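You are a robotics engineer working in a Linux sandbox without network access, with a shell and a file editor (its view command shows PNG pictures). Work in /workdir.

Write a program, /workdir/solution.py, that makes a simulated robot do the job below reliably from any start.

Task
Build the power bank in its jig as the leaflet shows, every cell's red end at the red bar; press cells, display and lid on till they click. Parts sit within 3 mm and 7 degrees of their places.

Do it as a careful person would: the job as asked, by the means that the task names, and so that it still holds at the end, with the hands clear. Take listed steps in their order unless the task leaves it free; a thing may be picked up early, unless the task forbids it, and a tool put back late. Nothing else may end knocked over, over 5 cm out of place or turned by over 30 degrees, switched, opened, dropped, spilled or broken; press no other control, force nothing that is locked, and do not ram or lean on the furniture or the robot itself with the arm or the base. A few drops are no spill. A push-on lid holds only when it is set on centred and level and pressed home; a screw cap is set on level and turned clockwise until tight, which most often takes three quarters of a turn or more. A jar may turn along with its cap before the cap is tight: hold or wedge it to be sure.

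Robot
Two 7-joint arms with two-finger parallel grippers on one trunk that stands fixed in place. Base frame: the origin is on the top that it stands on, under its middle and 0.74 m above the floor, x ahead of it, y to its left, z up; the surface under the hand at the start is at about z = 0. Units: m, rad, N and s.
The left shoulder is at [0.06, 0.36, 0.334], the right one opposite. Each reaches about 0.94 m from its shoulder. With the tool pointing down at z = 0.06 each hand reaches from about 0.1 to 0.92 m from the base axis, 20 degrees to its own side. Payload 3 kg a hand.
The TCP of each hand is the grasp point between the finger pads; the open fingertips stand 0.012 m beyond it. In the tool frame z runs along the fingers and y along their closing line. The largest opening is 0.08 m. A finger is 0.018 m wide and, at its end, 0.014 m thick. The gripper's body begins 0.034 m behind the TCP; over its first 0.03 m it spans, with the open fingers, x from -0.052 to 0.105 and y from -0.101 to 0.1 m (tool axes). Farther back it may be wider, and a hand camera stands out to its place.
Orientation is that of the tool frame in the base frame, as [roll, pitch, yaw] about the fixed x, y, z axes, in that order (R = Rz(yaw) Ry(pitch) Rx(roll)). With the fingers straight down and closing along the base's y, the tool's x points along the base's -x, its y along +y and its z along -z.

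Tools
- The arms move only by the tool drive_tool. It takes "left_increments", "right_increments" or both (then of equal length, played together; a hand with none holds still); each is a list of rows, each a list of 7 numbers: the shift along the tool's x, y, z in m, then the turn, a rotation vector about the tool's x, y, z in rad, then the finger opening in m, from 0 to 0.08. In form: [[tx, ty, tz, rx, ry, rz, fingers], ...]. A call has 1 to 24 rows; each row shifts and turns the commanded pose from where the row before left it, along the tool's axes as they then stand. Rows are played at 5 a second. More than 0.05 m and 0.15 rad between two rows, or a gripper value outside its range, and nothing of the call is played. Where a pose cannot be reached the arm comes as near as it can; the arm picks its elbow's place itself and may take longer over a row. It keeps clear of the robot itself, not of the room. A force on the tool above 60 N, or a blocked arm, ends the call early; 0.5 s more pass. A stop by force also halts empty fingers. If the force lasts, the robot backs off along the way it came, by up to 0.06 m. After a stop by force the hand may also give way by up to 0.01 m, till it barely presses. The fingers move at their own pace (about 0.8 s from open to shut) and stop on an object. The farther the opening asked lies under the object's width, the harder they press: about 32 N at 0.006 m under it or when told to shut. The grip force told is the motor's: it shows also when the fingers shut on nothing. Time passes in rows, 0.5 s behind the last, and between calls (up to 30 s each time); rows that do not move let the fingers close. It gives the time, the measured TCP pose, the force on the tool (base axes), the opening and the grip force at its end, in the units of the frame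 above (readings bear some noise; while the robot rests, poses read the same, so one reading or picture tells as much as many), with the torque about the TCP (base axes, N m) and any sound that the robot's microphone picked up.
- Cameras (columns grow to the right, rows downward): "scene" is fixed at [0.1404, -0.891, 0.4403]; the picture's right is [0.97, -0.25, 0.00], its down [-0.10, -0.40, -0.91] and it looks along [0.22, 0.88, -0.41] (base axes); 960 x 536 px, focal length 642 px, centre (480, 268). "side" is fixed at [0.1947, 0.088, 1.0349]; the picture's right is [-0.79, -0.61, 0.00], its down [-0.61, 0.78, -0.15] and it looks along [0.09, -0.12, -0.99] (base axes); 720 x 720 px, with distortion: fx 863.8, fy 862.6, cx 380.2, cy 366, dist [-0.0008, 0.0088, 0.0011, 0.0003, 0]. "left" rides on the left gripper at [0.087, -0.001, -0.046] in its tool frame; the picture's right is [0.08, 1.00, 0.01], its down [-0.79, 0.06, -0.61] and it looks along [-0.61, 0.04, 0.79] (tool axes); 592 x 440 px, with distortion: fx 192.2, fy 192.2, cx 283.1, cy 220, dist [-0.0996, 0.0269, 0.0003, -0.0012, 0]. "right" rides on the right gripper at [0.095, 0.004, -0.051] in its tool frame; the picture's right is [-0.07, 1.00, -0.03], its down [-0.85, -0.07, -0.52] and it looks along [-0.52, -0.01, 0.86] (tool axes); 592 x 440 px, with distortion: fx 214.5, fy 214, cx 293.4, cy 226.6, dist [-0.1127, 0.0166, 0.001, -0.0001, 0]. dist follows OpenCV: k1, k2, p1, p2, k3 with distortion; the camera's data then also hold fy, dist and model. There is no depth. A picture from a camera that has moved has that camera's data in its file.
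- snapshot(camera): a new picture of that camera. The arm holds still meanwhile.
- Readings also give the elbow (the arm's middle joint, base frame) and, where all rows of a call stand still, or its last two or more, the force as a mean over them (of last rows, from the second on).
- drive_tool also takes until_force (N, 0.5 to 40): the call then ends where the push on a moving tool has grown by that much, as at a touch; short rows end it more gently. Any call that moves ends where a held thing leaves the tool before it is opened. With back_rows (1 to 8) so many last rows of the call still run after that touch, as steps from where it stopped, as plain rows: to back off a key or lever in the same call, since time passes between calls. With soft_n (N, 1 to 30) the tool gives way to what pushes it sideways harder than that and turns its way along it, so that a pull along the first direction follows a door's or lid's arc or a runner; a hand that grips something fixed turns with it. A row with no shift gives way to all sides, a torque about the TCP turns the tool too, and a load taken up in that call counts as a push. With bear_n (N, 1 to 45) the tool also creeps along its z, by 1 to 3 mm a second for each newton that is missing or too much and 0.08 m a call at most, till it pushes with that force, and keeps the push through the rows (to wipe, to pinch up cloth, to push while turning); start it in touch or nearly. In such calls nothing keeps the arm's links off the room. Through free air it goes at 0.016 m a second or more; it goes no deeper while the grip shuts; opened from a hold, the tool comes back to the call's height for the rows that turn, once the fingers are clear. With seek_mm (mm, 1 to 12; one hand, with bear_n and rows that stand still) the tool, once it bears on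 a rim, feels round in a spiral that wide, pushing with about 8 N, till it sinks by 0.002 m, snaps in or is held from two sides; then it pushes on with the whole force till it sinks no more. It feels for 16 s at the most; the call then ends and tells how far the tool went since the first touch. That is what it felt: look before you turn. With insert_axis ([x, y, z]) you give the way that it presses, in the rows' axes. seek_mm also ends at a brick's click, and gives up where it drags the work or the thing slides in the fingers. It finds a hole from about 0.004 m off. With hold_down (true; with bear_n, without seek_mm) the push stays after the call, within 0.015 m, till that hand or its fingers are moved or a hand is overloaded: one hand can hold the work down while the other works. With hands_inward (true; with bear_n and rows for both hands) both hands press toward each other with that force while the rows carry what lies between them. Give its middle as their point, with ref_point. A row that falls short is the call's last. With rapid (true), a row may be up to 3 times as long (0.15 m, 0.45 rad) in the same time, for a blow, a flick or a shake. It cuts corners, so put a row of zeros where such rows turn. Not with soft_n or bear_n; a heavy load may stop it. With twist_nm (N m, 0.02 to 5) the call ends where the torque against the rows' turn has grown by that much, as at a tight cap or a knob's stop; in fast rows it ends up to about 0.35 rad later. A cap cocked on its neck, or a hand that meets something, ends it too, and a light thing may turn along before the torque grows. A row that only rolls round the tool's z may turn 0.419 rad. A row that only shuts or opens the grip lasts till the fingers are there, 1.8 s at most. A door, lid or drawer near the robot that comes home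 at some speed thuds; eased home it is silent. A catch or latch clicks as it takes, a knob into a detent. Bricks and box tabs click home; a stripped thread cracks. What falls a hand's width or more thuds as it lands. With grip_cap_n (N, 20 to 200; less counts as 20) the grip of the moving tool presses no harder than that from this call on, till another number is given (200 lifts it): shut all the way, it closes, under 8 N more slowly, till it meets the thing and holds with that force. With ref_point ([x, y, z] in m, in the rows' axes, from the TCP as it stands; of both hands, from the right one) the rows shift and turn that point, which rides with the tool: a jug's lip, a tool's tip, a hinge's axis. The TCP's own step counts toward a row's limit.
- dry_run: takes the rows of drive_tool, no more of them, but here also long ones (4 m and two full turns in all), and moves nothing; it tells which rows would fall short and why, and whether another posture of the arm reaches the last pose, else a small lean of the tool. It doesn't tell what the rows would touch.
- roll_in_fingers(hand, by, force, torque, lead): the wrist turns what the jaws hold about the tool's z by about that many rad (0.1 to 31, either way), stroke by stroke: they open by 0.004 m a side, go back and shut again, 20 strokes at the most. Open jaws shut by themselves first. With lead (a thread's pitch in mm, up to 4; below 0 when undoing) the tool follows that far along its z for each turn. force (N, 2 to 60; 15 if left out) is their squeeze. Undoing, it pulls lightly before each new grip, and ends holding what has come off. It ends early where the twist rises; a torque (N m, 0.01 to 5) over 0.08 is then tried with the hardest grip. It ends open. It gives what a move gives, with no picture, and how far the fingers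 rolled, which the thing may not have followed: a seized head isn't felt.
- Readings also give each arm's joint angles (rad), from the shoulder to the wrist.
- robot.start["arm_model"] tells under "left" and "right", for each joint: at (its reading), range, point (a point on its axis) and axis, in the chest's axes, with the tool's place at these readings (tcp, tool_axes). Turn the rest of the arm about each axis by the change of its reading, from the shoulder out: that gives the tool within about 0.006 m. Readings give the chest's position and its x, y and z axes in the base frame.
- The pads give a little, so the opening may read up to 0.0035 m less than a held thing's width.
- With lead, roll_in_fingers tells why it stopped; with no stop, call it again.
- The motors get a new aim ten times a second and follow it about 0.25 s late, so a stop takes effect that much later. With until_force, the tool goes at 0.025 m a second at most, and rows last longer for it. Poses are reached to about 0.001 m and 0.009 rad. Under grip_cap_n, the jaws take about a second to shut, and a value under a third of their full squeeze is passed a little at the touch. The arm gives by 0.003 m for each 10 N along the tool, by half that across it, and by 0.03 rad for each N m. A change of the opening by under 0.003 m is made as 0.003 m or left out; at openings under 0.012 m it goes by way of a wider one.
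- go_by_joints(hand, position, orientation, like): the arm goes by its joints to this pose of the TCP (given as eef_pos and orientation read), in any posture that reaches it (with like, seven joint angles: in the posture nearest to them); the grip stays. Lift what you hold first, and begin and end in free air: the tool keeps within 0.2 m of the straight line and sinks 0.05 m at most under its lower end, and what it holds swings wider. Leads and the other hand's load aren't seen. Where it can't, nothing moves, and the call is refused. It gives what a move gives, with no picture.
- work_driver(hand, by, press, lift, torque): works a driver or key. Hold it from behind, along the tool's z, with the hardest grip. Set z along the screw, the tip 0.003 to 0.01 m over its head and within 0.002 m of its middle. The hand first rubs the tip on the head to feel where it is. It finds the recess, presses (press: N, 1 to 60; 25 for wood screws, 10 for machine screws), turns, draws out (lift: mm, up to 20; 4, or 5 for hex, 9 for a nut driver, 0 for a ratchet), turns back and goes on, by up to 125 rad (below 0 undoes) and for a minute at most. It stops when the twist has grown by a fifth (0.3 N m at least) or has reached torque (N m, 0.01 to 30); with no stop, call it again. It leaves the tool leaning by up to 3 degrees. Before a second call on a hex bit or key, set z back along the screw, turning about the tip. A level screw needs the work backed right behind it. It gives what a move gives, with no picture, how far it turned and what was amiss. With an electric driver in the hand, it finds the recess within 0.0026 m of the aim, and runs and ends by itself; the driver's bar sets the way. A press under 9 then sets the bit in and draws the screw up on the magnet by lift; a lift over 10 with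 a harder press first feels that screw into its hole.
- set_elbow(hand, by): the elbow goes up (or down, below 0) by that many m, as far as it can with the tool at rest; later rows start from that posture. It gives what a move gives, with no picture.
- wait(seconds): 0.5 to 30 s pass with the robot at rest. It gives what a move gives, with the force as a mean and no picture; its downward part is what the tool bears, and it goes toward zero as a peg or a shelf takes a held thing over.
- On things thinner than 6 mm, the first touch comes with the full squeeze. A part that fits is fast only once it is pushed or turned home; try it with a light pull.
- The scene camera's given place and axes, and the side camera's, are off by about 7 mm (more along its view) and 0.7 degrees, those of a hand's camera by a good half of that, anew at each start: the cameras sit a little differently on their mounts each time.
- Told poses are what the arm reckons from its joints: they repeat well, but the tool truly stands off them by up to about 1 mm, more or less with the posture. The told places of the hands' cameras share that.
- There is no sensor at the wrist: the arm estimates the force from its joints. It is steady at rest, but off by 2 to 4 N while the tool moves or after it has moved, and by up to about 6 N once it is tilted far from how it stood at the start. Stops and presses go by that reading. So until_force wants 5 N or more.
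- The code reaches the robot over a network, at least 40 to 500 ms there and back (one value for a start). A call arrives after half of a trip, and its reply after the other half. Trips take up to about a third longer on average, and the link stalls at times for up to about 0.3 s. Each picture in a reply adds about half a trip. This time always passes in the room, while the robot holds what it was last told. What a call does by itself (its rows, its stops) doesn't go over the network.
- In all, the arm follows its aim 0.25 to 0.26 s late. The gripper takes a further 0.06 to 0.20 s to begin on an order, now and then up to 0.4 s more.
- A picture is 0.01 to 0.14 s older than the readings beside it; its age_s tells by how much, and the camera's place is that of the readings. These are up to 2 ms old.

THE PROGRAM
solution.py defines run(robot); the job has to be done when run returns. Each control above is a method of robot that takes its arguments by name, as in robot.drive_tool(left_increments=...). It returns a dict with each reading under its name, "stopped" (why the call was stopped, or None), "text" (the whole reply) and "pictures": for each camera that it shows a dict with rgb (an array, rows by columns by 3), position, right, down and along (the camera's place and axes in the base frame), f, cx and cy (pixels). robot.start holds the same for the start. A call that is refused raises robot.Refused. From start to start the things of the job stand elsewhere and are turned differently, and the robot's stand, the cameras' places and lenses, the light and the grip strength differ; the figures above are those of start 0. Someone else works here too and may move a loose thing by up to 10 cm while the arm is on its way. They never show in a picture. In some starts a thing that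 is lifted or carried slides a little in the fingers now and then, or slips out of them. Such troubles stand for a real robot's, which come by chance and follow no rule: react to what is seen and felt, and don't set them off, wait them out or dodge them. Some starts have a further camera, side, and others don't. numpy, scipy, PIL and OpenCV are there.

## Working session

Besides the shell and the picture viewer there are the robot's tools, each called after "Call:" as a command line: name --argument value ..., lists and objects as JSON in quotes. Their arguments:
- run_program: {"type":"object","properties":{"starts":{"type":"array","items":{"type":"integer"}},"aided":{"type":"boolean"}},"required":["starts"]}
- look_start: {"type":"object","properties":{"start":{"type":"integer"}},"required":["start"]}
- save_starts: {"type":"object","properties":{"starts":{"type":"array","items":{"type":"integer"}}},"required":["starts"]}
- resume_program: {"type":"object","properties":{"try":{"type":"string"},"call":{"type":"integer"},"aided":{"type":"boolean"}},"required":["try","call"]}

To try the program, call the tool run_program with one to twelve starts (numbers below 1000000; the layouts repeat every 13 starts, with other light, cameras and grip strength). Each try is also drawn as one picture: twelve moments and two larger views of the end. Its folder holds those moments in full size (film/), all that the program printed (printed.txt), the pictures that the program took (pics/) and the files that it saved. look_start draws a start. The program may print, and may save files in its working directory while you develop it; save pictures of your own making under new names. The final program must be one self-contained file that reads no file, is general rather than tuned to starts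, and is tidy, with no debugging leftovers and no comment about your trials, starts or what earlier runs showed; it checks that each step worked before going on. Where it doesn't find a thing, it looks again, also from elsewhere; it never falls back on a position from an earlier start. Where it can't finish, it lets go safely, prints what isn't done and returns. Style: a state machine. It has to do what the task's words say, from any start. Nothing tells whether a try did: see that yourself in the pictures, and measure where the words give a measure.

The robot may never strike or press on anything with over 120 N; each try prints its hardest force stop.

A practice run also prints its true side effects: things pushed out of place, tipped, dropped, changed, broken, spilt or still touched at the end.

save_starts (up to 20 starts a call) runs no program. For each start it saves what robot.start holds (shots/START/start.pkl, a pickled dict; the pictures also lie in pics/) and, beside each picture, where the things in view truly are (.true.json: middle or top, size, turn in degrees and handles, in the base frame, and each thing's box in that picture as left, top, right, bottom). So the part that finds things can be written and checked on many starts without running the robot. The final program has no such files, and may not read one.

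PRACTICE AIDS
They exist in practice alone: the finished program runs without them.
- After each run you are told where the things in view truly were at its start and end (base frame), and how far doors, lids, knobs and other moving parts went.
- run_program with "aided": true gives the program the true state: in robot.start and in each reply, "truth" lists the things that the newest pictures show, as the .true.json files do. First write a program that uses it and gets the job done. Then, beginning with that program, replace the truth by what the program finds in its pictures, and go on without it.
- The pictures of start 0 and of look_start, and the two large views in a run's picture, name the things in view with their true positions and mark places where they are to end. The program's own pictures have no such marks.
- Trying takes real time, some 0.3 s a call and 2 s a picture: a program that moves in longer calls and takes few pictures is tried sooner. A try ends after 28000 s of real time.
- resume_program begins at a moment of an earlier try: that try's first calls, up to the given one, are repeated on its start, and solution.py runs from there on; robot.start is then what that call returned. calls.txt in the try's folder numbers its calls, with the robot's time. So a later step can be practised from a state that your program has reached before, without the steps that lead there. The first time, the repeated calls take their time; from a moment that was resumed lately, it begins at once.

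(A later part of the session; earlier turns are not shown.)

```bash
cd /workdir && cat src/a_head.py src/b_shapes.py; cat dev/hook.py; cat dev/ed.py
```

```text
"""Builds the power bank in its jig with two arms and their hand cameras.

Lengths are in mm and angles in rad, except where the robot is spoken to. A pose is a 4 x 4 matrix.
A part's own axes are those of the finished power bank: x from the cells toward the board,
y toward the red bar, z up.
"""
import itertools
from collections import namedtuple

import cv2
import numpy as np
from scipy.spatial.transform import Rotation

X, Y, Z = np.eye(3)


# ---------------------------------------------------------------------------------------- geometry

def pose(at=(0, 0, 0), turn=(0, 0, 0)):
    T = np.eye(4)
    T[:3, :3] = Rotation.from_rotvec(np.array(turn, float)).as_matrix()
    T[:3, 3] = at
    return T


def inverse(T):
    return np.linalg.inv(T)


def carry(T, points):
    return np.asarray(points) @ T[:3, :3].T + T[:3, 3]


def nudged(T, step):
    """T shifted by step[:3] and turned about its own origin by step[3:], both in base axes."""
    out = pose(turn=step[3:]) @ T
    out[:3, 3] = T[:3, 3] + step[:3]
    return out


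def difference(T, origin):
    """The step that nudges origin into T."""
    turn = Rotation.from_matrix(T[:3, :3] @ origin[:3, :3].T).as_rotvec()
    return np.r_[T[:3, 3] - origin[:3, 3], turn]


def raised(T, by):
    return pose(by * Z) @ T


def unit(v):
    return v / np.maximum(np.linalg.norm(v, axis=-1, keepdims=True), 1e-12)


def dot(a, b):
    return (a * b).sum(-1)


def wrapped(angle):
    return (angle + np.pi) % (2 * np.pi) - np.pi


def heading(v):
    return np.arctan2(v[1], v[0])


def angle_between(a, b):
    return np.arccos(np.clip(dot(unit(a), unit(b)), -1, 1))


def turn_between(a, b):
    return unit(np.cross(a, b)) * angle_between(a, b)


# ------------------------------------------------------------------------------- the parts' shapes
# Sizes of the kit at scale 1. The true scale is measured along with the cameras.

WORK_PLACE = 915.0                          # its width along the bench; not scaled
LEAFLET = (212.0, 306.0, np.radians(60))    # half width, length up the sheet, slope; not scaled
JIG_PLATE = (113.5, 54.4, 8.0)              # half length, half width, height
JIG_SCREW = (107.75, 48.8, 3.25)            # x, y, radius
JIG_END_STOP = (94.2, 100.2, 18.5, 44.4)    # x from, to, y from, to
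JIG_SIDE_STOP = (74.5, 94.2, 38.5, 44.4)
JIG_STOP_HEIGHT = 6.6
JIG_MARK = -103.8                           # x of the yellow triangle
SHELL = (93.4, 37.8, 12.0, 1.8, 2.0)        # half length, half width, height, wall, floor
SHELL_SIGN = (23.85, 4.0, 1.0)              # y, half length and half width of the + and - strokes
LEDGE = (48.7, 83.5, 1.0, 21.8, 8.8)        # both x, half width, half length, height
PITCH = 22.1                                # from cell to cell
BAYS_X = -24.05                             # the middle of the six bays
RIB = (1.5, 32.3, 13.0)                     # half width, half length, height
BAR = (66.9, 1.15, 17.0)
BOARD = (19.8, 25.8, 1.6)
SOCKET = (5.4, 19.3, -17.0, -1.1, 6.5, 8.2) # x from, to, both y, half width, top
LAMP_AT = (10.4, 16.4)
DISPLAY_AT = (-11.05, 7.9)
SWITCH_AT = (-11.05, -16.0)
SWITCH = (4.0, 4.6, 10.0)                   # half width, top, top of the stem
BOARD_HOLE = (1.3, 3.95, -21.5, 1.95)       # x, both y, radius
DIODE = (2.6, 1.8)                          # radius, top
RING = (8.6, 7.7, 4.6)                      # outer and inner radius, top
FRAME = (8.5, 14.5, 1.0, 4.1)               # half width, half length, wall, top
PLATE = (1.15, 29.1, 20.1)
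CELL = (9.1, 32.4, 22.5, 30.9)              # radius, half length, both edges of the red band
STRAP = (55.4, 8.85, 2.4)
STRAP_HOLE = (44.2, 2.03)
BUTTON = (5.4, 13.4, 0.5)                   # radius, height, bevel
REFLECTOR = (7.4, 10.0, 6.6)                # radius, height, radius of its bright top
DISPLAY = (6.92, 12.87, 10.0, 5.68, 11.5)   # half width, half length, height, the same of the screen
LID = (93.4, 37.8, 13.3)
HANDLE = (-45.1, 42.5, 6.8, 21.0, 28.4)     # x from, to, half width, z from, to
LID_WINDOW = (55.55, 7.85, 6.4, 11.85)
LID_LENS = (77.0, 16.3, 7.1)
LID_HOLE = (55.5, -16.0, 6.3)

WHITE, BLACK, RED, BLUE, GREEN, YELLOW, WOOD, TOP = range(8)
ROUND = ((0.26, 0.96), (0.7, 0.7), (0.96, 0.26))    # three rectangles that fill a circle


class Shape:
    """Boxes that fill a part, and points on the edges by which it is seen.

    An edge point has the normal of its face, the way out of the face and the face's colour.
    A rim point shows only where the edge is part of the outline.
    A mark is a point that has, or has not, a colour that tells which way round the part is.
    """

    def __init__(self, spacing, glints=False):
        self.spacing = spacing
        self.glints = glints    # how large a glinting part looks depends on the light
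        self.edges, self.flanks, self.marks, self.solids = [], [], [], []

    def solid(self, a, b):
        self.solids.append((np.minimum(a, b), np.maximum(a, b)))

    def post(self, radius, height):
        for wide, long in ROUND:
            self.solid((-wide * radius, -long * radius, 0), (wide * radius, long * radius, height))

    def spread(self, a, b):
        a, b = np.array(a, float), np.array(b, float)
        count = max(1, round(np.linalg.norm(b - a) / self.spacing))
        return a + np.outer((np.arange(count) + 0.7) / (count + 0.4), b - a)

    def line(self, a, b, normal, out, colour, rim=False):
        self.edges += [np.r_[p, normal, out, colour, rim] for p in self.spread(a, b)]

    def patch(self, a, b, colour, normal=Z, rim=False):
        middle, half = np.add(a, b) / 2, np.abs(np.subtract(b, a)) / 2
        for out in (X, -X, Y, -Y, Z, -Z):
            if out @ normal == 0:
                along = np.cross(normal, out) * half
                self.line(middle + out * half - along, middle + out * half + along, normal, out, colour, rim)

    def box(self, a, b, colour):
        self.solid(a, b)
        middle, half = np.add(a, b) / 2, np.abs(np.subtract(b, a)) / 2
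        for normal in (X, -X, Y, -Y, Z, -Z):
            centre, span = middle + normal * half, half * (normal == 0)
            self.patch(centre - span, centre + span, colour, normal, rim=True)

    def spokes(self, radius, axis):
        turns = np.linspace(0, 2 * np.pi, max(12, 4 * round(1.6 * radius / self.spacing)), endpoint=False)
        return np.outer(np.cos(turns), X) + np.outer(np.sin(turns), np.cross(axis, X))

    def disc(self, centre, radius, colour, normal=Z, rim=False, hole=False):
        for spoke in self.spokes(radius, normal):
            self.edges.append(np.r_[centre + radius * spoke, normal, -spoke if hole else spoke, colour, rim])

    def girdle(self, centre, radius, out, colour, rim=False):
        for spoke in self.spokes(radius, out):
            self.edges.append(np.r_[centre + radius * spoke, spoke, out, colour, rim])

    def flank(self, a, b, radius, colour):
        self.flanks += [np.r_[p, unit(np.subtract(b, a)), radius, colour] for p in self.spread(a, b)]

    def mark(self, a, b, normal, colour, has=1):
        self.marks += [np.r_[p, normal, colour, has] for p in self.spread(a, b)]

    def done(self):
        self.marks = np.array(self.marks).reshape(-1, 8)
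        self.edges = np.array(self.edges).reshape(-1, 11)
        self.flanks = np.array(self.flanks).reshape(-1, 8)
        self.solids = np.array(self.solids, float)
        self.low, self.high = self.solids[:, 0].min(0), self.solids[:, 1].max(0)
        return self

    def seen_from(self, eye):
        """Points, tangents, ways out and colours of the edges that face an eye."""
        point, normal, out = self.edges[:, :3], self.edges[:, 3:6], self.edges[:, 6:9]
        colour, rim = self.edges[:, 9], self.edges[:, 10] > 0
        sight = unit(eye - point)
        shows = np.where(rim, (dot(normal, sight) > 0) & (dot(out, sight) <= 0), dot(normal, sight) > 0.3)
        found = [(point[shows], np.cross(normal, out)[shows], (out + normal * rim[:, None])[shows], colour[shows])]
        centre, axis, radius = self.flanks[:, :3], self.flanks[:, 3:6], self.flanks[:, 6:7]
        toward = eye - centre - dot(eye - centre, axis)[:, None] * axis
        lean = np.minimum(radius / np.linalg.norm(toward, axis=1, keepdims=True), 1)
        for side in (1, -1):
            spoke = unit(toward) * lean + side * np.cross(axis, unit(toward)) * np.sqrt(1 - lean ** 2)
            found.append((centre + radius * spoke, axis, spoke, self.flanks[:, 7]))
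        point, tangent, out, colour = (np.concatenate(part) for part in zip(*found))
        return point, tangent, out, colour.astype(int)


def leaflet_shape():
    """The origin is the middle of the sheet's lower edge, and y runs up the sheet."""
    s = Shape(8.0)
    x, y, _ = LEAFLET
    s.solid((-x, 0, -4), (x, y, 0))
    s.solid((-0.6 * x, 0, -150), (0.6 * x, y, 0))
    s.patch((-x, 0, 0), (x, y, 0), WHITE)
    return s.done()


def trunk_shape():
    """The post between the arms, in base axes."""
    s = Shape(0)
    s.post(58, 12)
    s.post(53, 80)
    s.solid((-110, -30, 80), (102, 30, 128))
    s.solid((-200, -25, 128), (45, 25, 300))
    return s.done()


def foot_shape():
    s = Shape(0)
    s.post(72, 300)
    return s.done()


def neighbours_shape():
    """The work places next door. The origin is where the row of leaflets meets the bench's right end."""
    s = Shape(0)
    s.solid((0, -900, 0), (900, 400, 300))
    s.solid((-1500, -340, 0), (-WORK_PLACE - 20, 0, 30))
    s.solid((-1500, -25, 0), (-WORK_PLACE - 80, 400, 300))
    return s.done()


def jig_shape():
    """The origin is the middle of the plate's top."""
    s = Shape(4.0)
    x, y, height = JIG_PLATE
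    s.solid((-x, -y, -height), (x, y, 0))
    for sx, sy in itertools.product((1, -1), repeat=2):
        s.disc(np.array([sx * JIG_SCREW[0], sy * JIG_SCREW[1], 0.3]), JIG_SCREW[2], WHITE)
        top, flip = JIG_STOP_HEIGHT, np.array([sx, sy, 1])
        x0, x1, y0, y1 = JIG_END_STOP
        s.solid(flip * (x0, y0, 0), flip * (x1, y1, top))
        s.line(flip * (x1, y0, top), flip * (x1, y1, top), Z, sx * X, BLACK, rim=True)
        s.line(flip * (x1, y0, 0), flip * (x1, y1, 0), sx * X, -Z, BLACK, rim=True)
        s.line(flip * (x0, y0, 0), flip * (x0, JIG_SIDE_STOP[2], 0), -sx * X, -Z, BLACK, rim=True)
        x0, x1, y0, y1 = JIG_SIDE_STOP
        s.solid(flip * (x0, y0, 0), flip * (x1, y1, top))
        s.line(flip * (x0, y1, top), flip * (x1, y1, top), Z, sy * Y, BLACK, rim=True)
        s.line(flip * (x0, y1, 0), flip * (x1, y1, 0), sy * Y, -Z, BLACK, rim=True)
        s.line(flip * (x0, y0, 0), flip * (x1, y0, 0), -sy * Y, -Z, BLACK, rim=True)
    for side in (1, -1):
        s.line((-x, side * y, 0), (x, side * y, 0), Z, side * Y, RED, rim=True)
        s.mark(side * JIG_MARK * X, side * JIG_MARK * X, Z, YELLOW, has=side)
    return s.done()


def bay_x(index):
    return BAYS_X + (index - 2.5) * PITCH


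def shell_shape():
    s = Shape(3.0)
    x, y, height, wall, floor = SHELL
    s.solid((-x, -y, 0), (x, y, floor))
    s.solid((-x, -y, 0), (wall - x, y, height))
    s.line((-x, -y, height), (-x, y, height), Z, -X, WHITE)
    for side in (1, -1):
        s.solid((-x, side * (y - wall), 0), (x, side * y, height))
        s.solid((x - 7, side * 25, 0), (x, side * y, height + 1))
        s.line((-x, side * y, height), (x, side * y, height), Z, side * Y, WHITE)
        s.line((x, side * 25, height), (x, side * y, height), Z, X, WHITE)
    for rib in range(7):
        s.solid((bay_x(rib - 0.5) - RIB[0], -RIB[1], 0), (bay_x(rib - 0.5) + RIB[0], RIB[1], RIB[2]))
    for rib in (1, 5):
        s.solid((bay_x(rib - 0.5) - 1.5, -1.5, 0), (bay_x(rib - 0.5) + 1.5, 1.5, 22.7))
    for ledge in LEDGE[:2]:
        s.solid((ledge - LEDGE[2], -LEDGE[3], 0), (ledge + LEDGE[2], LEDGE[3], LEDGE[4]))
    at, long, short = SHELL_SIGN
    for bay in map(bay_x, range(6)):
        s.patch((bay - long, -at - short, floor), (bay + long, -at + short, floor), BLACK)
        for arm, across in ((X, Y), (-X, Y), (Y, X), (-Y, X)):
            middle = np.array([bay, at, floor])
            s.line(middle + long * arm, middle + long * arm, Z, arm, RED)
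            for out in (across, -across):
                s.line(middle + 0.65 * long * arm + short * out, middle + 0.65 * long * arm + short * out, Z, out, RED)
    return s.done()


def bar_shape(colour, back):
    """The contacts are on the face opposite to back."""
    s = Shape(3.0)
    x, y, height = BAR
    s.solid((-x, -y, 0), (x, y, height))
    s.patch((-x, back * y, 0), (x, back * y, height), colour, back * Y, rim=True)
    s.line((-x, back * y, height), (x, back * y, height), Z, back * Y, colour, rim=True)
    s.line((-x, -back * y, height), (x, -back * y, height), Z, -back * Y, colour, rim=True)
    for side in (1, -1):
        s.mark((-40, side * y, height / 2), (40, side * y, height / 2), side * Y, colour, has=side * back)
    s.spacing = 0.8
    for end in (1, -1):
        s.line((end * x, -0.6 * y, height), (end * x, 0.6 * y, height), Z, end * X, colour, rim=True)
        s.patch((end * x, -y, 0), (end * x, y, height), colour, end * X, rim=True)
    return s.done()


def board_shape():
    s = Shape(2.0)
    x, y, top = BOARD
    s.box((-x, -y, 0), (x, y, top), BLUE)
    for at in SOCKET[2:4]:
        s.solid((SOCKET[0], at - SOCKET[4], top), (SOCKET[1], at + SOCKET[4], SOCKET[5]))
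        s.patch((SOCKET[0], at - SOCKET[4], SOCKET[5]), (SOCKET[1], at + SOCKET[4], SOCKET[5]), WHITE, rim=True)
    for at in BOARD_HOLE[1:3]:
        s.disc(np.array([BOARD_HOLE[0], at, top]), BOARD_HOLE[3], BLUE, rim=True, hole=True)
    s.disc(np.r_[LAMP_AT, DIODE[1]], DIODE[0], YELLOW)
    low, high = np.subtract(SWITCH_AT, SWITCH[0]), np.add(SWITCH_AT, SWITCH[0])
    s.solid(np.r_[low, top], np.r_[high, SWITCH[1]])
    s.solid(np.r_[low + 2, top], np.r_[high - 2, SWITCH[2]])
    s.patch(np.r_[low, SWITCH[1]], np.r_[high, SWITCH[1]], WHITE, rim=True)
    return s.done()


def plate_shape():
    s = Shape(2.0)
    s.box((-PLATE[0], -PLATE[1], 0), PLATE, BLACK)
    for face, end in itertools.product((1, -1), repeat=2):
        s.mark((face * PLATE[0], 9 * end, 10), (face * PLATE[0], 23 * end, 10), face * X, BLACK, has=end)
    return s.done()


def cell_shape():
    """The origin is the cell's middle."""
    s = Shape(2.0)
    radius, end, band, band_end = CELL
    for wide, high in ROUND:
        s.solid((-wide * radius, -end, -high * radius), (wide * radius, end, high * radius))
    s.flank((2 - end) * Y, (band - 1) * Y, radius, GREEN)
    s.flank((band + 1) * Y, (end - 2) * Y, radius, RED)
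    s.girdle(band * Y, radius, -Y, RED)
    s.girdle(band_end * Y, radius, Y, RED)
    s.girdle(-end * Y, radius - 0.3, -Y, GREEN, rim=True)
    return s.done()


def strap_shape():
    s = Shape(2.5)
    s.box((-STRAP[0], -STRAP[1], 0), STRAP, RED)
    for side in (1, -1):
        s.disc(np.array([side * STRAP_HOLE[0], 0, STRAP[2]]), STRAP_HOLE[1], RED, hole=True)
    return s.done()


def button_shape():
    s = Shape(1.2)
    radius, height, bevel = BUTTON
    s.post(radius, height)
    s.flank(0.5 * Z, (height - 0.5) * Z, radius, RED)
    for centre, out, rim in (((height - bevel / 2) * Z, Z, radius - bevel / 2), (0 * Z, -Z, radius)):
        s.disc(centre, rim, RED, out, rim=True)
        s.girdle(centre, rim, out, RED, rim=True)
    return s.done()


def reflector_shape():
    s = Shape(1.0, glints=True)
    radius, height, lens = REFLECTOR
    s.post(radius, height)
    s.disc(height * Z, lens, WHITE)
    return s.done()


def display_shape():
    s = Shape(1.2, glints=True)
    x, y, height, screen_x, screen_y = DISPLAY
    s.solid((-x, -y, 0), (x, y, height))
    s.patch((-screen_x, -screen_y, height), (screen_x, screen_y, height), BLACK)
    return s.done()


def lid_shape():
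    s = Shape(3.0)
    x, y, top = LID
    s.box((-x, -y, 0), (x, y, top), BLUE)
    s.solid((HANDLE[0], -HANDLE[2], top), (HANDLE[1], HANDLE[2], HANDLE[4]))
    s.patch((HANDLE[0], -HANDLE[2], HANDLE[4]), (HANDLE[1], HANDLE[2], HANDLE[4]), BLACK, rim=True)
    s.spacing = 1.5
    middle, half = np.array(LID_WINDOW[:2]), np.array(LID_WINDOW[2:])
    s.patch(np.r_[middle - half, top], np.r_[middle + half, top], BLACK)
    s.disc(np.r_[LID_LENS[:2], top], LID_LENS[2], WHITE)
    s.disc(np.r_[LID_HOLE[:2], top], LID_HOLE[2], BLUE, rim=True, hole=True)
    return s.done()


SHAPES = {"leaflet": leaflet_shape(), "trunk": trunk_shape(), "foot": foot_shape(),
          "neighbours": neighbours_shape(), "jig": jig_shape(), "shell": shell_shape(),
          "red bar": bar_shape(RED, 1), "black bar": bar_shape(BLACK, -1),
          "board": board_shape(), "port plate": plate_shape(), "cell": cell_shape(), "strap": strap_shape(),
          "button": button_shape(), "reflector": reflector_shape(), "display": display_shape(), "lid": lid_shape()}


# ======================================================================= DEV ONLY
import time, pickle, os, copy, traceback
np.set_printoptions(precision=2, suppress=True, linewidth=220)
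_LOG=None; _T0=time.time()
_print=print
def log(*a): _print(*a,file=_LOG,flush=True)
def print(*a):
    if not a[0].startswith('Setback'): _print(' '.join(a)[:40])
def show(T): return np.r_[T[:3,3],Rotation.from_matrix(T[:3,:3]).as_euler('xyz',degrees=True)]
def dshow(a,b):
    d=difference(inverse(b)@a,np.eye(4)); return np.r_[d[:3],np.degrees(d[3:])]
class Proxy:
    def __init__(s,r): s.r=r; s.start=r.start; s.Refused=r.Refused; s.n=0; s.truth=None; s.t={}
    def __getattr__(s,name):
        def call(**k):
            t=time.time(); s.n+=1; r=getattr(s.r,name)(**k); s.t[name]=s.t.get(name,0)+time.time()-t
            if r.get('truth'): s.truth=r['truth']
            if name=='drive_tool':
                extra=[l for l in r['text'].split('\n') if not l.startswith(('left_','right_','chest','clock','left joints','right joints'))]
                extra=[l for l in extra if 'as much as was asked' not in l and not l.startswith('stops so far')]
                if extra: log(f'    [{s.n}]',' / '.join(extra)[:400])
            if name=='go_by_joints': log(f'    [{s.n}] untwist')
            if name=='dry_run':
                bad=[f'{k}: {v}' for k,v in r.items() if 'fall short' in k]
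                if bad and s.t.setdefault('bad',0)<60: s.t['bad']+=1; log(f'    [{s.n}] dry',bad[0][:200])
            return r
        return call
def _wrap(cls,name,after):
    f=getattr(cls,name)
    def g(self,*a,**k): return after(f,self,*a,**k)
    g.__name__=name; setattr(cls,name,g)
def _thing(t): return (t.kind,t.pose.copy(),t.scale)
def _look(f,arm):
    r=arm.robot.snapshot(camera=arm.name); p=r['pictures'][arm.name]; v=arm.view(p); v.n=arm.robot.n; j=_JOB; _LAST[:]=_LAST[-3:]+[v]
    q={k:x for k,x in p.items() if k!='rgb'}; q['png']=cv2.imencode('.png',p['rgb'])[1]
    pickle.dump(dict(pic=q,hand=arm.name,q=arm.joints,gap=arm.gap,n=v.n,state=_STATE,kind=j.part.kind if j.part else None,step=len(STEPS)-len(j.steps),hold=j.hold,truth=r.get('truth'),
        rig=(arm.rig.error,arm.rig.camera,arm.rig.balance),things=[_thing(t) for t in j.bench.parts],part=j.part and _thing(j.part)),_VIEWS); _VIEWS.flush()
    if j.hold is not None and r.get('truth'):
        t=j.part.at(v.tool@j.hold); c=[x for x in r['truth'] if KIND.get(x['name'])==t.kind]
        if c:
            x=min(c,key=lambda x:np.linalg.norm(1000*np.array(x['centre'])-t.middle)); d=1000*np.array(x['centre'])-t.middle
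            if np.abs(d).max()>1.6 or (x['tilt']>1 and t.kind!='cell'): log(f'    [{v.n}] TRUTH off',d@v.tool[:3,:3],'tilt',x['tilt'])
    return v
KIND={'power bank shell':'shell','red contact bar':'red bar','black contact bar':'black bar','power bank board':'board','port plate':'port plate','cell strap':'strap','lamp reflector':'reflector','power button':'button','round cell':'cell','charge display':'display','power bank lid':'lid'}
_wrap(Arm,'look',_look)
def _feel(f,arm,*stops,**k):
    r=f(arm,*stops,**k)
    if 'until_force' in k or 'bear_n' in k or (_STATE=='press' and k.get('stride',9)<2):
        log(f'    [{arm.robot.n}] {"seek" if "bear_n" in k else "feel"}',difference(arm.pose,raised(_JOB.seated_tool,_JOB.move.drop) if _STATE=='insert' else stops[-1])[:3],f'z {arm.pose[2,3]:.2f} F',arm.force,f'gap {arm.gap:.2f}')
    return r
_wrap(Arm,'feel',_feel)
def _home(f,arm,T,*a,**k):
    n=arm.robot.n; f(arm,T,*a,**k); log('    home',arm.robot.n-n,difference(arm.pose,T)*(1,1,1,1e3,1e3,1e3))
_wrap(Arm,'home_in',_home)
def _sight(f,j,part,views,*a,**k):
    p=part.pose; r=f(j,part,views,*a,**k); log('    sight',[v.n for v in views],dshow(part.pose,p),np.array([agreement(part,[v],j.bench.parts)[0] for v in views]),f'foot {part.corners()[:,2].min()-j.bench.level:.2f}'); return r
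_wrap(Job,'sight',_sight)
def _refit(f,j,views,*a,**k):
    B=[t for t in j.bench.built if t.kind in('shell','board')]; P=[t.pose for t in B]; r=f(j,views,*a,**k)
    if B: log('    base',[v.n for v in views],*[x for t,p in zip(B,P) for x in (dshow(t.pose,p)[[0,1,5]],round(agreement(t,views,j.bench.parts)[0],2))])
_wrap(Job,'refit_assembly',_refit)
def _inseat(f,j,part):
    r=f(j,part)
    if _STATE=='check': log('    verdict',r,np.array(j.off_seat(part)),'felt',j.felt_home,f'share {agreement(part,_LAST[-2:],j.bench.parts)[0]:.2f}')
    return r
_wrap(Job,'in_seat',_inseat); _LAST=[]
def _save(job):
    b=job.bench
    pickle.dump(dict(level=b.level,scale=b.scale,jig=_thing(b.jig),fixtures=[_thing(t) for t in b.fixtures],loose=[_thing(t) for t in b.loose],built=[_thing(t) for t in b.built],left=len(job.steps),arm=job.arms.index(job.arm),
        arms=[({k:v for k,v in vars(a).items() if k not in('robot','rig')},vars(a.rig)) for a in job.arms],n=job.robot.n,top=b.plan.maps[TOP].astype(np.float16)),open(f'state{job.robot.n}.pkl','wb'))
def _load(robot,path):
    d=pickle.load(open(path,'rb')); arms=iter(d['arms']); init=Arm.__init__
    def fake(a,robot,name):
        av,rv=next(arms); vars(a).update(av); a.robot=robot; a.rig=Rig(None,None); vars(a.rig).update(rv)
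    Arm.__init__=fake; job=Job(robot); Arm.__init__=init; b=job.bench
    b.level,b.scale,b.jig=d['level'],d['scale'],Thing(*d['jig'])
    for k in('fixtures','loose','built'): setattr(b,k,[Thing(*t) for t in d[k]])
    b.plan=Plan([],b.level+10); b.plan.maps[TOP]=d['top'].astype(np.float32)
    job.steps=STEPS[len(STEPS)-d['left']:]; job.arm=job.arms[d['arm']]; robot.n=d['n']
    return job
def run(robot):
    global _LOG,_VIEWS,_JOB,_STATE
    _LOG=open('log.txt','w'); _VIEWS=open('views.pkl','wb'); robot=Proxy(robot)
    job=_JOB=Job(robot) if not RESUME else _load(robot,RESUME)
    pickle.dump({a.name:(a.rig.model,a.rig.chest) for a in job.arms},open('rigs.pkl','wb'))
    def state(f,j):
        global _STATE
        _STATE=f.__name__
        if _STATE=='next_step' and j.bench.jig:
            _save(j); log(f'== step {len(STEPS)-len(j.steps)} {j.steps[0].kind if j.steps else ""} call {robot.n} t {time.time()-_T0:.0f}')
            if len(STEPS)-len(j.steps)>=UNTIL: return None
        h=j.hold
        try: r=f(j)
        except (Setback,robot.Refused) as e: log(f'  !! {_STATE} [{robot.n}]',e); raise
        if _STATE=='survey':
            log(f'  scale {j.bench.scale:.4f} level {j.bench.level:.2f}','missing',[k for k in KIT if j.bench.missing(k)],[(t.kind,t.pose[:2,3].round()) for t in j.bench.fixtures[3:]],show(j.bench.jig.pose))
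        elif _STATE=='approach' and j.move: log('  approach',j.arm.name,f'grip {j.move.grip.width:.0f} at {j.move.grip.at[0]:.0f} cost {j.move.cost:.1f} drop {j.move.drop:.1f}',j.move.pick[:3,3].round(),j.arm.coordinates(j.move.pick)[[3,4,6]],j.arm.coordinates(j.move.place)[[3,4,6]])
        elif _STATE=='grasp' and j.hold is not None: log('  grasp',f'gap-width {j.arm.gap-j.part.scale*j.move.grip.width:.2f} hold',show(DOWN@j.hold))
        elif h is not None and j.hold is not None and h is not j.hold: log(' ',_STATE,'hold change',difference(j.hold,h)*(1,1,1,57.3,57.3,57.3))
        elif _STATE not in('next_step','insert','press','check','start'): log(' ',_STATE,'->',r and r.__name__)
        return r
    names=[n for n in list(vars(Job))]; names=names[names.index('start'):]
    for n in names:
        if not n.startswith('_'): _wrap(Job,n,state)
    if RESUME: job.start=job.next_step
    try: job.run()
    except Exception: log(traceback.format_exc()); raise
    finally: log('END left',len(job.steps),'calls',robot.n,f't {time.time()-_T0:.0f}',{k:round(v) for k,v in robot.t.items()})
import re
def sub(f,a,b):
    f='/workdir/'+f; s=open(f).read(); assert s.count(a)==1,(f,a,s.count(a)); open(f,'w').write(s.replace(a,b))
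def between(f,a,b,new):
    """replace from marker a up to (not including) marker b"""
    f='/workdir/'+f; s=open(f).read(); assert s.count(a)==1,(f,a,s.count(a)); i=s.index(a); j=s.index(b,i+1) if b else len(s); open(f,'w').write(s[:i]+new+s[j:])
A,B,C,D,E,F,G='src/a_head.py src/b_shapes.py src/c_vision.py src/d_find.py src/e_arm.py src/f_bench.py src/g_job.py'.split(); H='dev/hook.py'
```

```bash
cd /workdir && cat src/c_vision.py
```

```text
# ----------------------------------------------------------------------- cameras and edge fitting

MOUNT_DOUBT = np.r_[6.0, 6.0, 9.0, 0.015, 0.015, 0.015, np.full(7, 0.0007)]  # shift, turn, joint zeros
READING_DOUBT = np.r_[np.full(3, 0.06), np.full(3, 0.0002)]
EDGE_DOUBT = 0.6    # px
GAMMA = 1.6         # blur spreads light evenly, not pixel values
FAINT = 0.07        # weakest contrast that counts as an edge


def finger_boxes(gap):
    """Boxes that fill the two fingers, in tool axes."""
    pieces = ((9, 0, 15.2, -6.5, 12), (9, 6, 20, -14, -6.5), (9, 11, 26, -24, -14), (11, 11, 26.5, -36, -24))
    return np.array([np.sort([(-x, side * (gap / 2 + near), top), (x, side * (gap / 2 + far), end)], axis=0)
                     for x, near, far, top, end in pieces for side in (1, -1)])


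PALM_BOX = np.array([[(-30.0, -104, -110), (30, 104, -32)]])


def crossed(points, eye, boxes):
    """Which of the lines of sight from the points to the eye pass through one of the boxes."""
    way = eye - points
    way = np.where(np.abs(way) < 1e-6, 1e-6, way)[:, None]
    a, b = (boxes[:, 0] - points[:, None]) / way, (boxes[:, 1] - points[:, None]) / way
    enters, leaves = np.minimum(a, b).max(-1), np.maximum(a, b).min(-1)
    return ((enters < leaves) & (leaves > 0) & (enters < 1)).any(1)


class Rig:
    """An arm's joints and hand camera, with the measured errors of the camera's mount and the joints' zeros."""

    def __init__(self, model, chest):
        self.model, self.chest = model, chest
        self.camera = np.eye(4)     # in tool axes
        self.error = np.zeros(13)
        self.balance = np.ones(3, np.float32)

    def joint_lines(self, joints):
        T, axes, points = self.chest, [], []
        for axis, point, turn in zip(self.model["axis"], self.model["point"], np.subtract(joints, self.model["at"])):
            axis, point = unit(np.array(axis)), 1000 * np.array(point)
            axes.append(T[:3, :3] @ axis)
            points.append(carry(T, point))
            T = T @ pose(point, axis * turn) @ pose(-point)
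        return np.array(axes), np.array(points)

    def joint_effect(self, joints, at):
        """How a pose at this place shifts and turns with each joint."""
        axes, points = self.joint_lines(joints)
        return np.c_[np.cross(axes, at - points), axes].T

    def true_pose(self, told, joints):
        return nudged(told, self.joint_effect(joints, told[:3, 3]) @ self.error[6:])


class View:
    """A picture from a hand camera."""

    def __init__(self, picture, rig, joints, gap):
        self.rig, self.joints, self.gap = rig, joints, gap
        self.raw = picture["rgb"]
        self.focus = np.array([picture["f"], picture.get("fy", picture["f"])])
        self.centre = np.array([picture["cx"], picture["cy"]]) - 0.5
        self.lens = np.array(picture.get("dist", np.zeros(5)), float)
        self.size = np.array(self.raw.shape[1::-1])
        axes = Rotation.from_matrix(np.c_[picture["right"], picture["down"], picture["along"]])
        self.told = pose(1000 * np.array(picture["position"]), axes.as_rotvec())
        self.effect = np.c_[np.kron(np.eye(2), self.told[:3, :3]), rig.joint_effect(joints, self.told[:3, 3])]
        self.develop()
        self.correct()

    def develop(self):
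        self.rgb = cv2.GaussianBlur(self.raw * self.rig.balance, (0, 0), 0.6)

    def correct(self):
        self.pose = nudged(self.told, self.effect @ self.rig.error)
        self.eye = self.pose[:3, 3]
        self.tool = self.rig.true_pose(self.told @ inverse(self.rig.camera), self.joints)

    def project(self, points):
        """Pixels of the points, and which of them lie in the picture."""
        local = (points - self.eye) @ self.pose[:3, :3]
        x, y = np.clip(np.moveaxis(local[..., :2] / np.maximum(local[..., 2:], 1), -1, 0), -4, 4)
        k1, k2, p1, p2, k3 = self.lens
        r = x * x + y * y
        bulge = 1 + r * (k1 + r * (k2 + r * k3))
        pixels = np.stack([x * bulge + 2 * p1 * x * y + p2 * (r + 2 * x * x),
                           y * bulge + 2 * p2 * x * y + p1 * (r + 2 * y * y)], -1) * self.focus + self.centre
        unfolded = (r < 4) & (1 + r * (3 * k1 + r * (5 * k2 + r * 7 * k3)) > 0.3)
        return pixels, (local[..., 2] > 20) & unfolded & ((pixels > 4) & (pixels < self.size - 5)).all(-1)

    def rays(self, pixels):
        """Lines of sight through the pixels, in the camera's axes."""
        matrix = np.array([[self.focus[0], 0, self.centre[0]], [0, self.focus[1], self.centre[1]], [0, 0, 1]])
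        flat = cv2.undistortPointsIter(np.array(pixels, float).reshape(-1, 1, 2), matrix, self.lens,
                                       None, None, (3, 40, 1e-6)).reshape(-1, 2)
        return unit(np.c_[flat, np.ones(len(flat))])

    def colours(self, pixels):
        return cv2.remap(self.rgb, pixels.astype(np.float32), None, cv2.INTER_CUBIC, borderMode=cv2.BORDER_REPLICATE)

    def behind_gripper(self, points, margin=1.5):
        to_tool = inverse(self.tool)
        boxes = np.r_[finger_boxes(self.gap), PALM_BOX] + margin * np.array([[-1], [1]])
        return crossed(carry(to_tool, points), carry(to_tool, self.eye), boxes)

    def covered(self, grid):
        """The same for a fine grid of places."""
        coarse = grid[::4, ::4]
        hidden = self.behind_gripper(coarse.reshape(-1, 3), 4).reshape(coarse.shape[:2])
        return np.kron(hidden, np.ones((4, 4), bool))[:grid.shape[0], :grid.shape[1]]


class Thing:
    def __init__(self, kind, at, scale):
        self.kind, self.pose, self.scale = kind, at, scale
        self.shape = SHAPES[kind]

    def place(self, points):
        return carry(self.pose, self.scale * np.asarray(points, float))

    def local(self, points):
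        return carry(inverse(self.pose), points) / self.scale

    @property
    def middle(self):
        return self.place((self.shape.low + self.shape.high) / 2)

    @property
    def radius(self):
        return self.scale * np.linalg.norm(self.shape.high - self.shape.low) / 2

    def corners(self, margin=0):
        return self.place(list(itertools.product(*zip(self.shape.low - margin, self.shape.high + margin))))

    def at(self, other_pose):
        return Thing(self.kind, other_pose, self.scale)

    def distances(self, points):
        """How far each point lies outside the thing; below 0 inside it."""
        local = self.local(points)[:, None]
        beyond = np.maximum(self.shape.solids[:, 0] - local, local - self.shape.solids[:, 1])
        return self.scale * (np.linalg.norm(np.maximum(beyond, 0), axis=-1) + np.minimum(beyond.max(-1), 0)).min(1)

    def hides(self, points, eye, margin):
        return crossed(self.local(points), self.local(eye), self.shape.solids + margin * np.array([[-1], [1]]))


def tints(rgb):
    """How white, black, red, blue, green and yellow the colours are."""
    r, g, b = np.moveaxis(rgb, -1, 0)
    return np.stack([rgb.min(-1), -rgb.max(-1), r - 1.25 * g, 1.5 * (b - g), 2 * g - 1.3 * r - 1.7 * b, r - b])


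def edges_in_view(thing, view, others):
    """The thing's edge points that nothing hides, their colours, their pixels and the way out across each."""
    point, tangent, out, colour = thing.shape.seen_from(thing.local(view.eye))
    placed = thing.place(point)
    pixel, shows = view.project(placed)
    across = unit(view.project(thing.place(point + 0.1 * tangent))[0] - pixel)[:, ::-1] * (1, -1)
    across *= np.where(dot(across, view.project(thing.place(point + 0.1 * out))[0] - pixel) < 0, -1, 1)[:, None]
    if shows.any():
        shows &= ~view.behind_gripper(placed) & ~thing.hides(placed, view.eye, -0.35)
        for other in others:
            if other is not thing and np.linalg.norm(other.middle - thing.middle) < other.radius + thing.radius + 60:
                shows &= ~other.hides(placed, view.eye, 0.3)
    return point[shows], colour[shows], pixel[shows], across[shows]


class Edges:
    """A thing's edge points as a picture shows them, each looked for within reach px of where it should be."""

    def __init__(self, thing, view, reach, others=()):
        self.thing, self.view = thing, view
        self.point, self.colour, pixel, across = edges_in_view(thing, view, others)
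        self.count, self.contrast, self.plane = len(pixel), np.zeros(0), np.zeros((0, 3))
        if self.count:
            along = across[:, ::-1] * (-1, 1)
            offset = self.search(pixel, along, across, reach + 2 * thing.shape.glints)
            pixel = pixel + (offset - thing.shape.glints * np.median(offset).clip(-1.5, 3))[:, None] * across
            plane = np.cross(view.rays(pixel), view.rays(pixel + along))
            self.plane = plane / (dot(plane, view.rays(pixel + across)) + 1e-12)[:, None]

    def search(self, pixel, along, across, reach):
        """Offsets of the edges: the face's colour picks each one, and the step in colour there pins it down."""
        offsets = np.arange(-round(2 * reach) - 6, round(2 * reach) + 7) / 2
        line = pixel[:, None] + offsets[:, None] * across[:, None]
        rgb = sum(self.view.colours(line + aside * along[:, None]) for aside in (-0.7, 0, 0.7)) / 3
        each = np.arange(self.count)
        tint = tints(rgb)[self.colour, each]
        drop = (tint[:, :-6] + tint[:, 1:-5] - tint[:, 5:-1] - tint[:, 6:])[:, 3:-3] / 2
        best = np.argmax(drop * np.exp(-0.5 * (offsets[6:-6] / reach) ** 2), 1) + 6
        inside, outside = rgb[each, best - 3], rgb[each, best + 3]
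        self.contrast = drop[each, best - 6] / (np.maximum(inside, outside).max(-1) + 25)
        rgb = np.maximum(rgb, 0) ** GAMMA
        change = rgb[each, best - 3] - rgb[each, best + 3]
        change = change + 2 * change.mean(-1, keepdims=True)
        slope = np.pad(dot(rgb[:, :-2] - rgb[:, 2:], change[:, None]), ((0, 0), (1, 1)))
        best = best + np.argmax(slope[each[:, None], best[:, None] + np.arange(-2, 3)], 1) - 2
        before, peak, after = (slope[each, best + k] for k in (-1, 0, 1))
        self.contrast[(before > peak) | (after > peak)] = 0
        return offsets[best] + np.clip(0.25 * (after - before) / np.maximum(2 * peak - before - after, 1e-6), -0.5, 0.5)

    def errors(self):
        """For each point: how many px it lies off its edge, how that grows with its place, and the place."""
        placed = self.thing.place(self.point)
        sight = placed - self.view.eye
        distance = np.linalg.norm(sight, axis=1, keepdims=True)
        gradient = self.plane @ self.view.pose[:3, :3].T / distance
        return dot(gradient, sight), gradient, placed

    def weights(self, error, tolerance):
        trust = np.clip((self.contrast - FAINT / 2) / (3 * FAINT), 0, 1)
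        return trust / (1 + (error / tolerance) ** 2) ** 2 / EDGE_DOUBT ** 2

    def agree(self, tolerance=0.8):
        return (np.abs(self.errors()[0]) < tolerance) & (self.contrast > FAINT)


def sensitivity(gradient, placed, pivot):
    return np.c_[gradient, np.cross(placed - pivot, gradient)]


def stiffness(shift, turn, axes=np.eye(3)):
    """How firmly a pose is believed, from the doubt in its shifts along and turns about the given axes."""
    frame = np.kron(np.eye(2), axes)
    return frame @ np.diag(1 / np.r_[shift, turn] ** 2.0) @ frame.T


def agreement(thing, views, others=()):
    """The share of the thing's visible edge points that the pictures bear out, and how many there are."""
    found = np.concatenate([Edges(thing, view, 2, others).agree() for view in views])
    return found.sum() / (len(found) + 2), len(found)


def slide(thing, views, steps, others=()):
    """Nudges the thing by that one of the steps at which its edges show best."""
    total = np.zeros(len(steps))
    for view in views:
        point, colour, pixel, across = edges_in_view(thing, view, others)
        placed = thing.place(point)
        moves = [np.broadcast_to(way, placed.shape) for way in (X, Y, Z)]
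        moves += [np.cross(way, placed - thing.pose[:3, 3]) for way in (X, Y, Z)]
        effect = np.stack([view.project(placed + 0.01 * move)[0] - pixel for move in moves], 1) / 0.01
        at = np.float32(pixel[:, None]) + np.float32(steps) @ np.float32(effect)
        images = tints(view.rgb)
        for own in np.unique(colour):
            inside, outside = (cv2.remap(images[own], at[colour == own] + np.float32(side * across[colour == own, None]),
                                         None, cv2.INTER_LINEAR, borderMode=cv2.BORDER_REPLICATE) for side in (-1, 1))
            total += np.tanh((inside - outside) / 40).sum(0)
    thing.pose = nudged(thing.pose, steps[np.argmax(total - 1e-3 * np.abs(steps).sum(1))])


def lattice(*spans):
    """Every combination of evenly spread values; each span is (largest value, count to each side)."""
    return np.array(list(itertools.product(*(np.linspace(-most, most, 2 * count + 1) for most, count in spans))))


def fit(thing, views, belief, expected=None, others=(), reaches=(5, 3, 1.5, 1.5)):
    """Moves the thing till its edges lie on the pictures'. Returns how firmly they hold it there."""
    expected = thing.pose if expected is None else expected
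    for reach in reaches:
        found = [Edges(thing, view, reach, others) for view in views]
        for tolerance in (reach, 0.6 * reach, 0.4 * reach):
            firmness, pull = belief.copy(), belief @ difference(thing.pose, expected)
            for edges in found:
                error, gradient, placed = edges.errors()
                rows = sensitivity(gradient, placed, thing.pose[:3, 3])
                weighted = rows.T * edges.weights(error, tolerance) / max(1, reach / 1.5) ** 2 / (1 + edges.count / 60)
                firmness += weighted @ rows
                pull += weighted @ error
            thing.pose = nudged(thing.pose, -np.linalg.solve(firmness, pull))
    return firmness


def calibrate_by_edges(things, views, rigs, reaches=(3, 2, 1.5, 1.5)):
    """Refines the rigs' errors, the things' poses and their common scale together. The first thing lies level."""
    first = 13 * len(rigs) + 1
    size = first + 6 * len(things)
    doubt = np.r_[np.tile(MOUNT_DOUBT, len(rigs)), 0.02, np.tile([3, 3, 3, 0.03, 0.03, 0.03], len(things))]
    tilt = slice(first + 3, first + 5)
    doubt[tilt] = 3e-4
    for reach in reaches:
        firmness, pull = np.diag(1 / doubt ** 2), np.zeros(size)
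        pull[tilt] = np.cross(Z, things[0].pose[:3, 2])[:2] / doubt[tilt] ** 2
        pull[:first - 1] = np.concatenate([rig.error / MOUNT_DOUBT ** 2 for rig in rigs])
        for view in views:
            joint = np.diag(np.r_[np.zeros(size), 1 / READING_DOUBT ** 2, 0])
            for index, thing in enumerate(things):
                edges = Edges(thing, view, reach, things)
                error, gradient, placed = edges.errors()
                camera = -sensitivity(gradient, placed, view.eye)
                rows = np.c_[camera @ view.effect, dot(gradient, placed - thing.pose[:3, 3]) / thing.scale,
                             sensitivity(gradient, placed, thing.pose[:3, 3]), camera, error]
                slots = np.r_[13 * rigs.index(view.rig) + np.arange(13), first - 1,
                              first + 6 * index + np.arange(6), size + np.arange(7)]
                joint[np.ix_(slots, slots)] += rows.T * edges.weights(error, 0.4 * reach) @ rows
            own = slice(size, size + 6)
            joint -= joint[:, own] @ np.linalg.solve(joint[own, own], joint[own])
            firmness += joint[:size, :size]
            pull += joint[:size, -1]
        step = -np.linalg.solve(firmness, pull)
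        for index, rig in enumerate(rigs):
            rig.error = rig.error + step[13 * index:13 * index + 13]
        for thing, own_step in zip(things, step[first:].reshape(-1, 6)):
            thing.pose, thing.scale = nudged(thing.pose, own_step), thing.scale + step[first - 1]
        for view in views:
            view.correct()


def plan_view(view, height, grain, radius):
    """The picture as seen from straight above, on the level at this height: image, what is seen, places."""
    steps = np.arange(-radius, radius, grain, dtype=np.float32)
    places = np.dstack([*np.meshgrid(view.eye[0] + steps, view.eye[1] - steps), np.full((len(steps),) * 2, height)])
    pixels, seen = view.project(places)
    return view.colours(pixels), seen & ~view.covered(places), places


def landmarks(view):
    """Lines of sight, in the camera's axes, to distinct spots of a picture, and their descriptions."""
    grain = 0.8 * view.eye[2] / view.focus[0]
    image, seen, places = plan_view(view, 0, grain, 1.5 * view.eye[2])
    grey = image.mean(-1)
    grey = np.clip(grey * 220 / np.percentile(grey[seen], 99), 0, 255).astype(np.uint8)
    spots, looks = cv2.SIFT_create(900, contrastThreshold=0.02).detectAndCompute(
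        grey, cv2.erode(seen.astype(np.uint8), np.ones((9, 9))))
    small = [i for i, spot in enumerate(spots) if spot.size < 10]
    if len(small) < 3:
        return None
    at = np.array([spots[i].pt for i in small]) - 0.25
    found = places[0, 0] + grain * np.c_[at[:, 0], -at[:, 1], np.zeros(len(at))]
    return unit((found - view.eye) @ view.pose[:3, :3]), looks[small]


def meeting(eyes, rays):
    """Where pairs of lines of sight come nearest, how far along each that is, and by what angle they miss."""
    base, normal = eyes[1] - eyes[0], np.cross(rays[0], rays[1])
    lengths = np.array([dot(np.cross(base, ray), normal) for ray in rays[::-1]]) / (dot(normal, normal) + 1e-12)
    miss = dot(base, unit(normal)) / (np.hypot(*lengths) + 1e-6)
    return (eyes + lengths[..., None] * rays).mean(0), lengths, miss


def calibrate_by_landmarks(views, rigs):
    """Finds the rigs' errors from spots that show in two pictures. Returns the spots' places."""
    marks = [landmarks(view) for view in views]
    owners, sights = [], []
    for i, j in itertools.combinations([i for i, mark in enumerate(marks) if mark], 2):
        if 50 < np.linalg.norm(views[i].eye - views[j].eye) < 300:
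            for best, second in cv2.BFMatcher().knnMatch(marks[i][1], marks[j][1], k=2):
                if best.distance < min(0.75 * second.distance, 220):
                    owners.append((i, j))
                    sights.append((marks[i][0][best.queryIdx], marks[j][0][best.trainIdx]))
    owners, sights = np.array(owners, int).reshape(-1, 2).T, np.array(sights).reshape(-1, 2, 3).transpose(1, 0, 2)

    def meet(errors):
        poses = np.array([nudged(view.told, view.effect @ errors.reshape(-1, 13)[rigs.index(view.rig)])
                          for view in views])[owners]
        return meeting(poses[..., :3, 3], np.einsum("knij,knj->kni", poses[..., :3, :3], sights))

    errors, doubt = np.concatenate([rig.error for rig in rigs]), np.tile(MOUNT_DOUBT, len(rigs))
    for tolerance in np.geomspace(0.03, 0.0015, 12):
        places, lengths, miss = meet(errors)
        sound = (lengths.min(0) > 100) & (lengths.max(0) < 600) & (places[:, 2] > -40)
        rows = np.array([(meet(errors + 1e-3 * step)[2] - miss) * 1e3 for step in np.diag(doubt)]).T
        weighted = rows.T * sound / (1 + (miss / tolerance) ** 2) ** 2 / (3 * tolerance) ** 2
        errors = errors - doubt * np.linalg.solve(weighted @ rows + np.eye(len(doubt)), weighted @ miss + errors / doubt)
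    for rig, error in zip(rigs, errors.reshape(-1, 13)):
        rig.error = error
    for view in views:
        view.correct()
    places, _, miss = meet(errors)
    return places[sound & (np.abs(miss) < 0.002)]


def balance_colours(rig, views):
    """Takes the palest things that a camera has seen for white."""
    own = [view for view in views if view.rig is rig]
    rgb = np.concatenate([cv2.resize(view.raw, (74, 55), interpolation=cv2.INTER_AREA).reshape(-1, 3) for view in own])
    rgb = rgb[rgb.max(1) < 245]
    white = rgb[rgb.min(1) >= np.percentile(rgb.min(1), 90)].mean(0)
    rig.balance = (180 / white).astype(np.float32)
    for view in own:
        view.develop()
```

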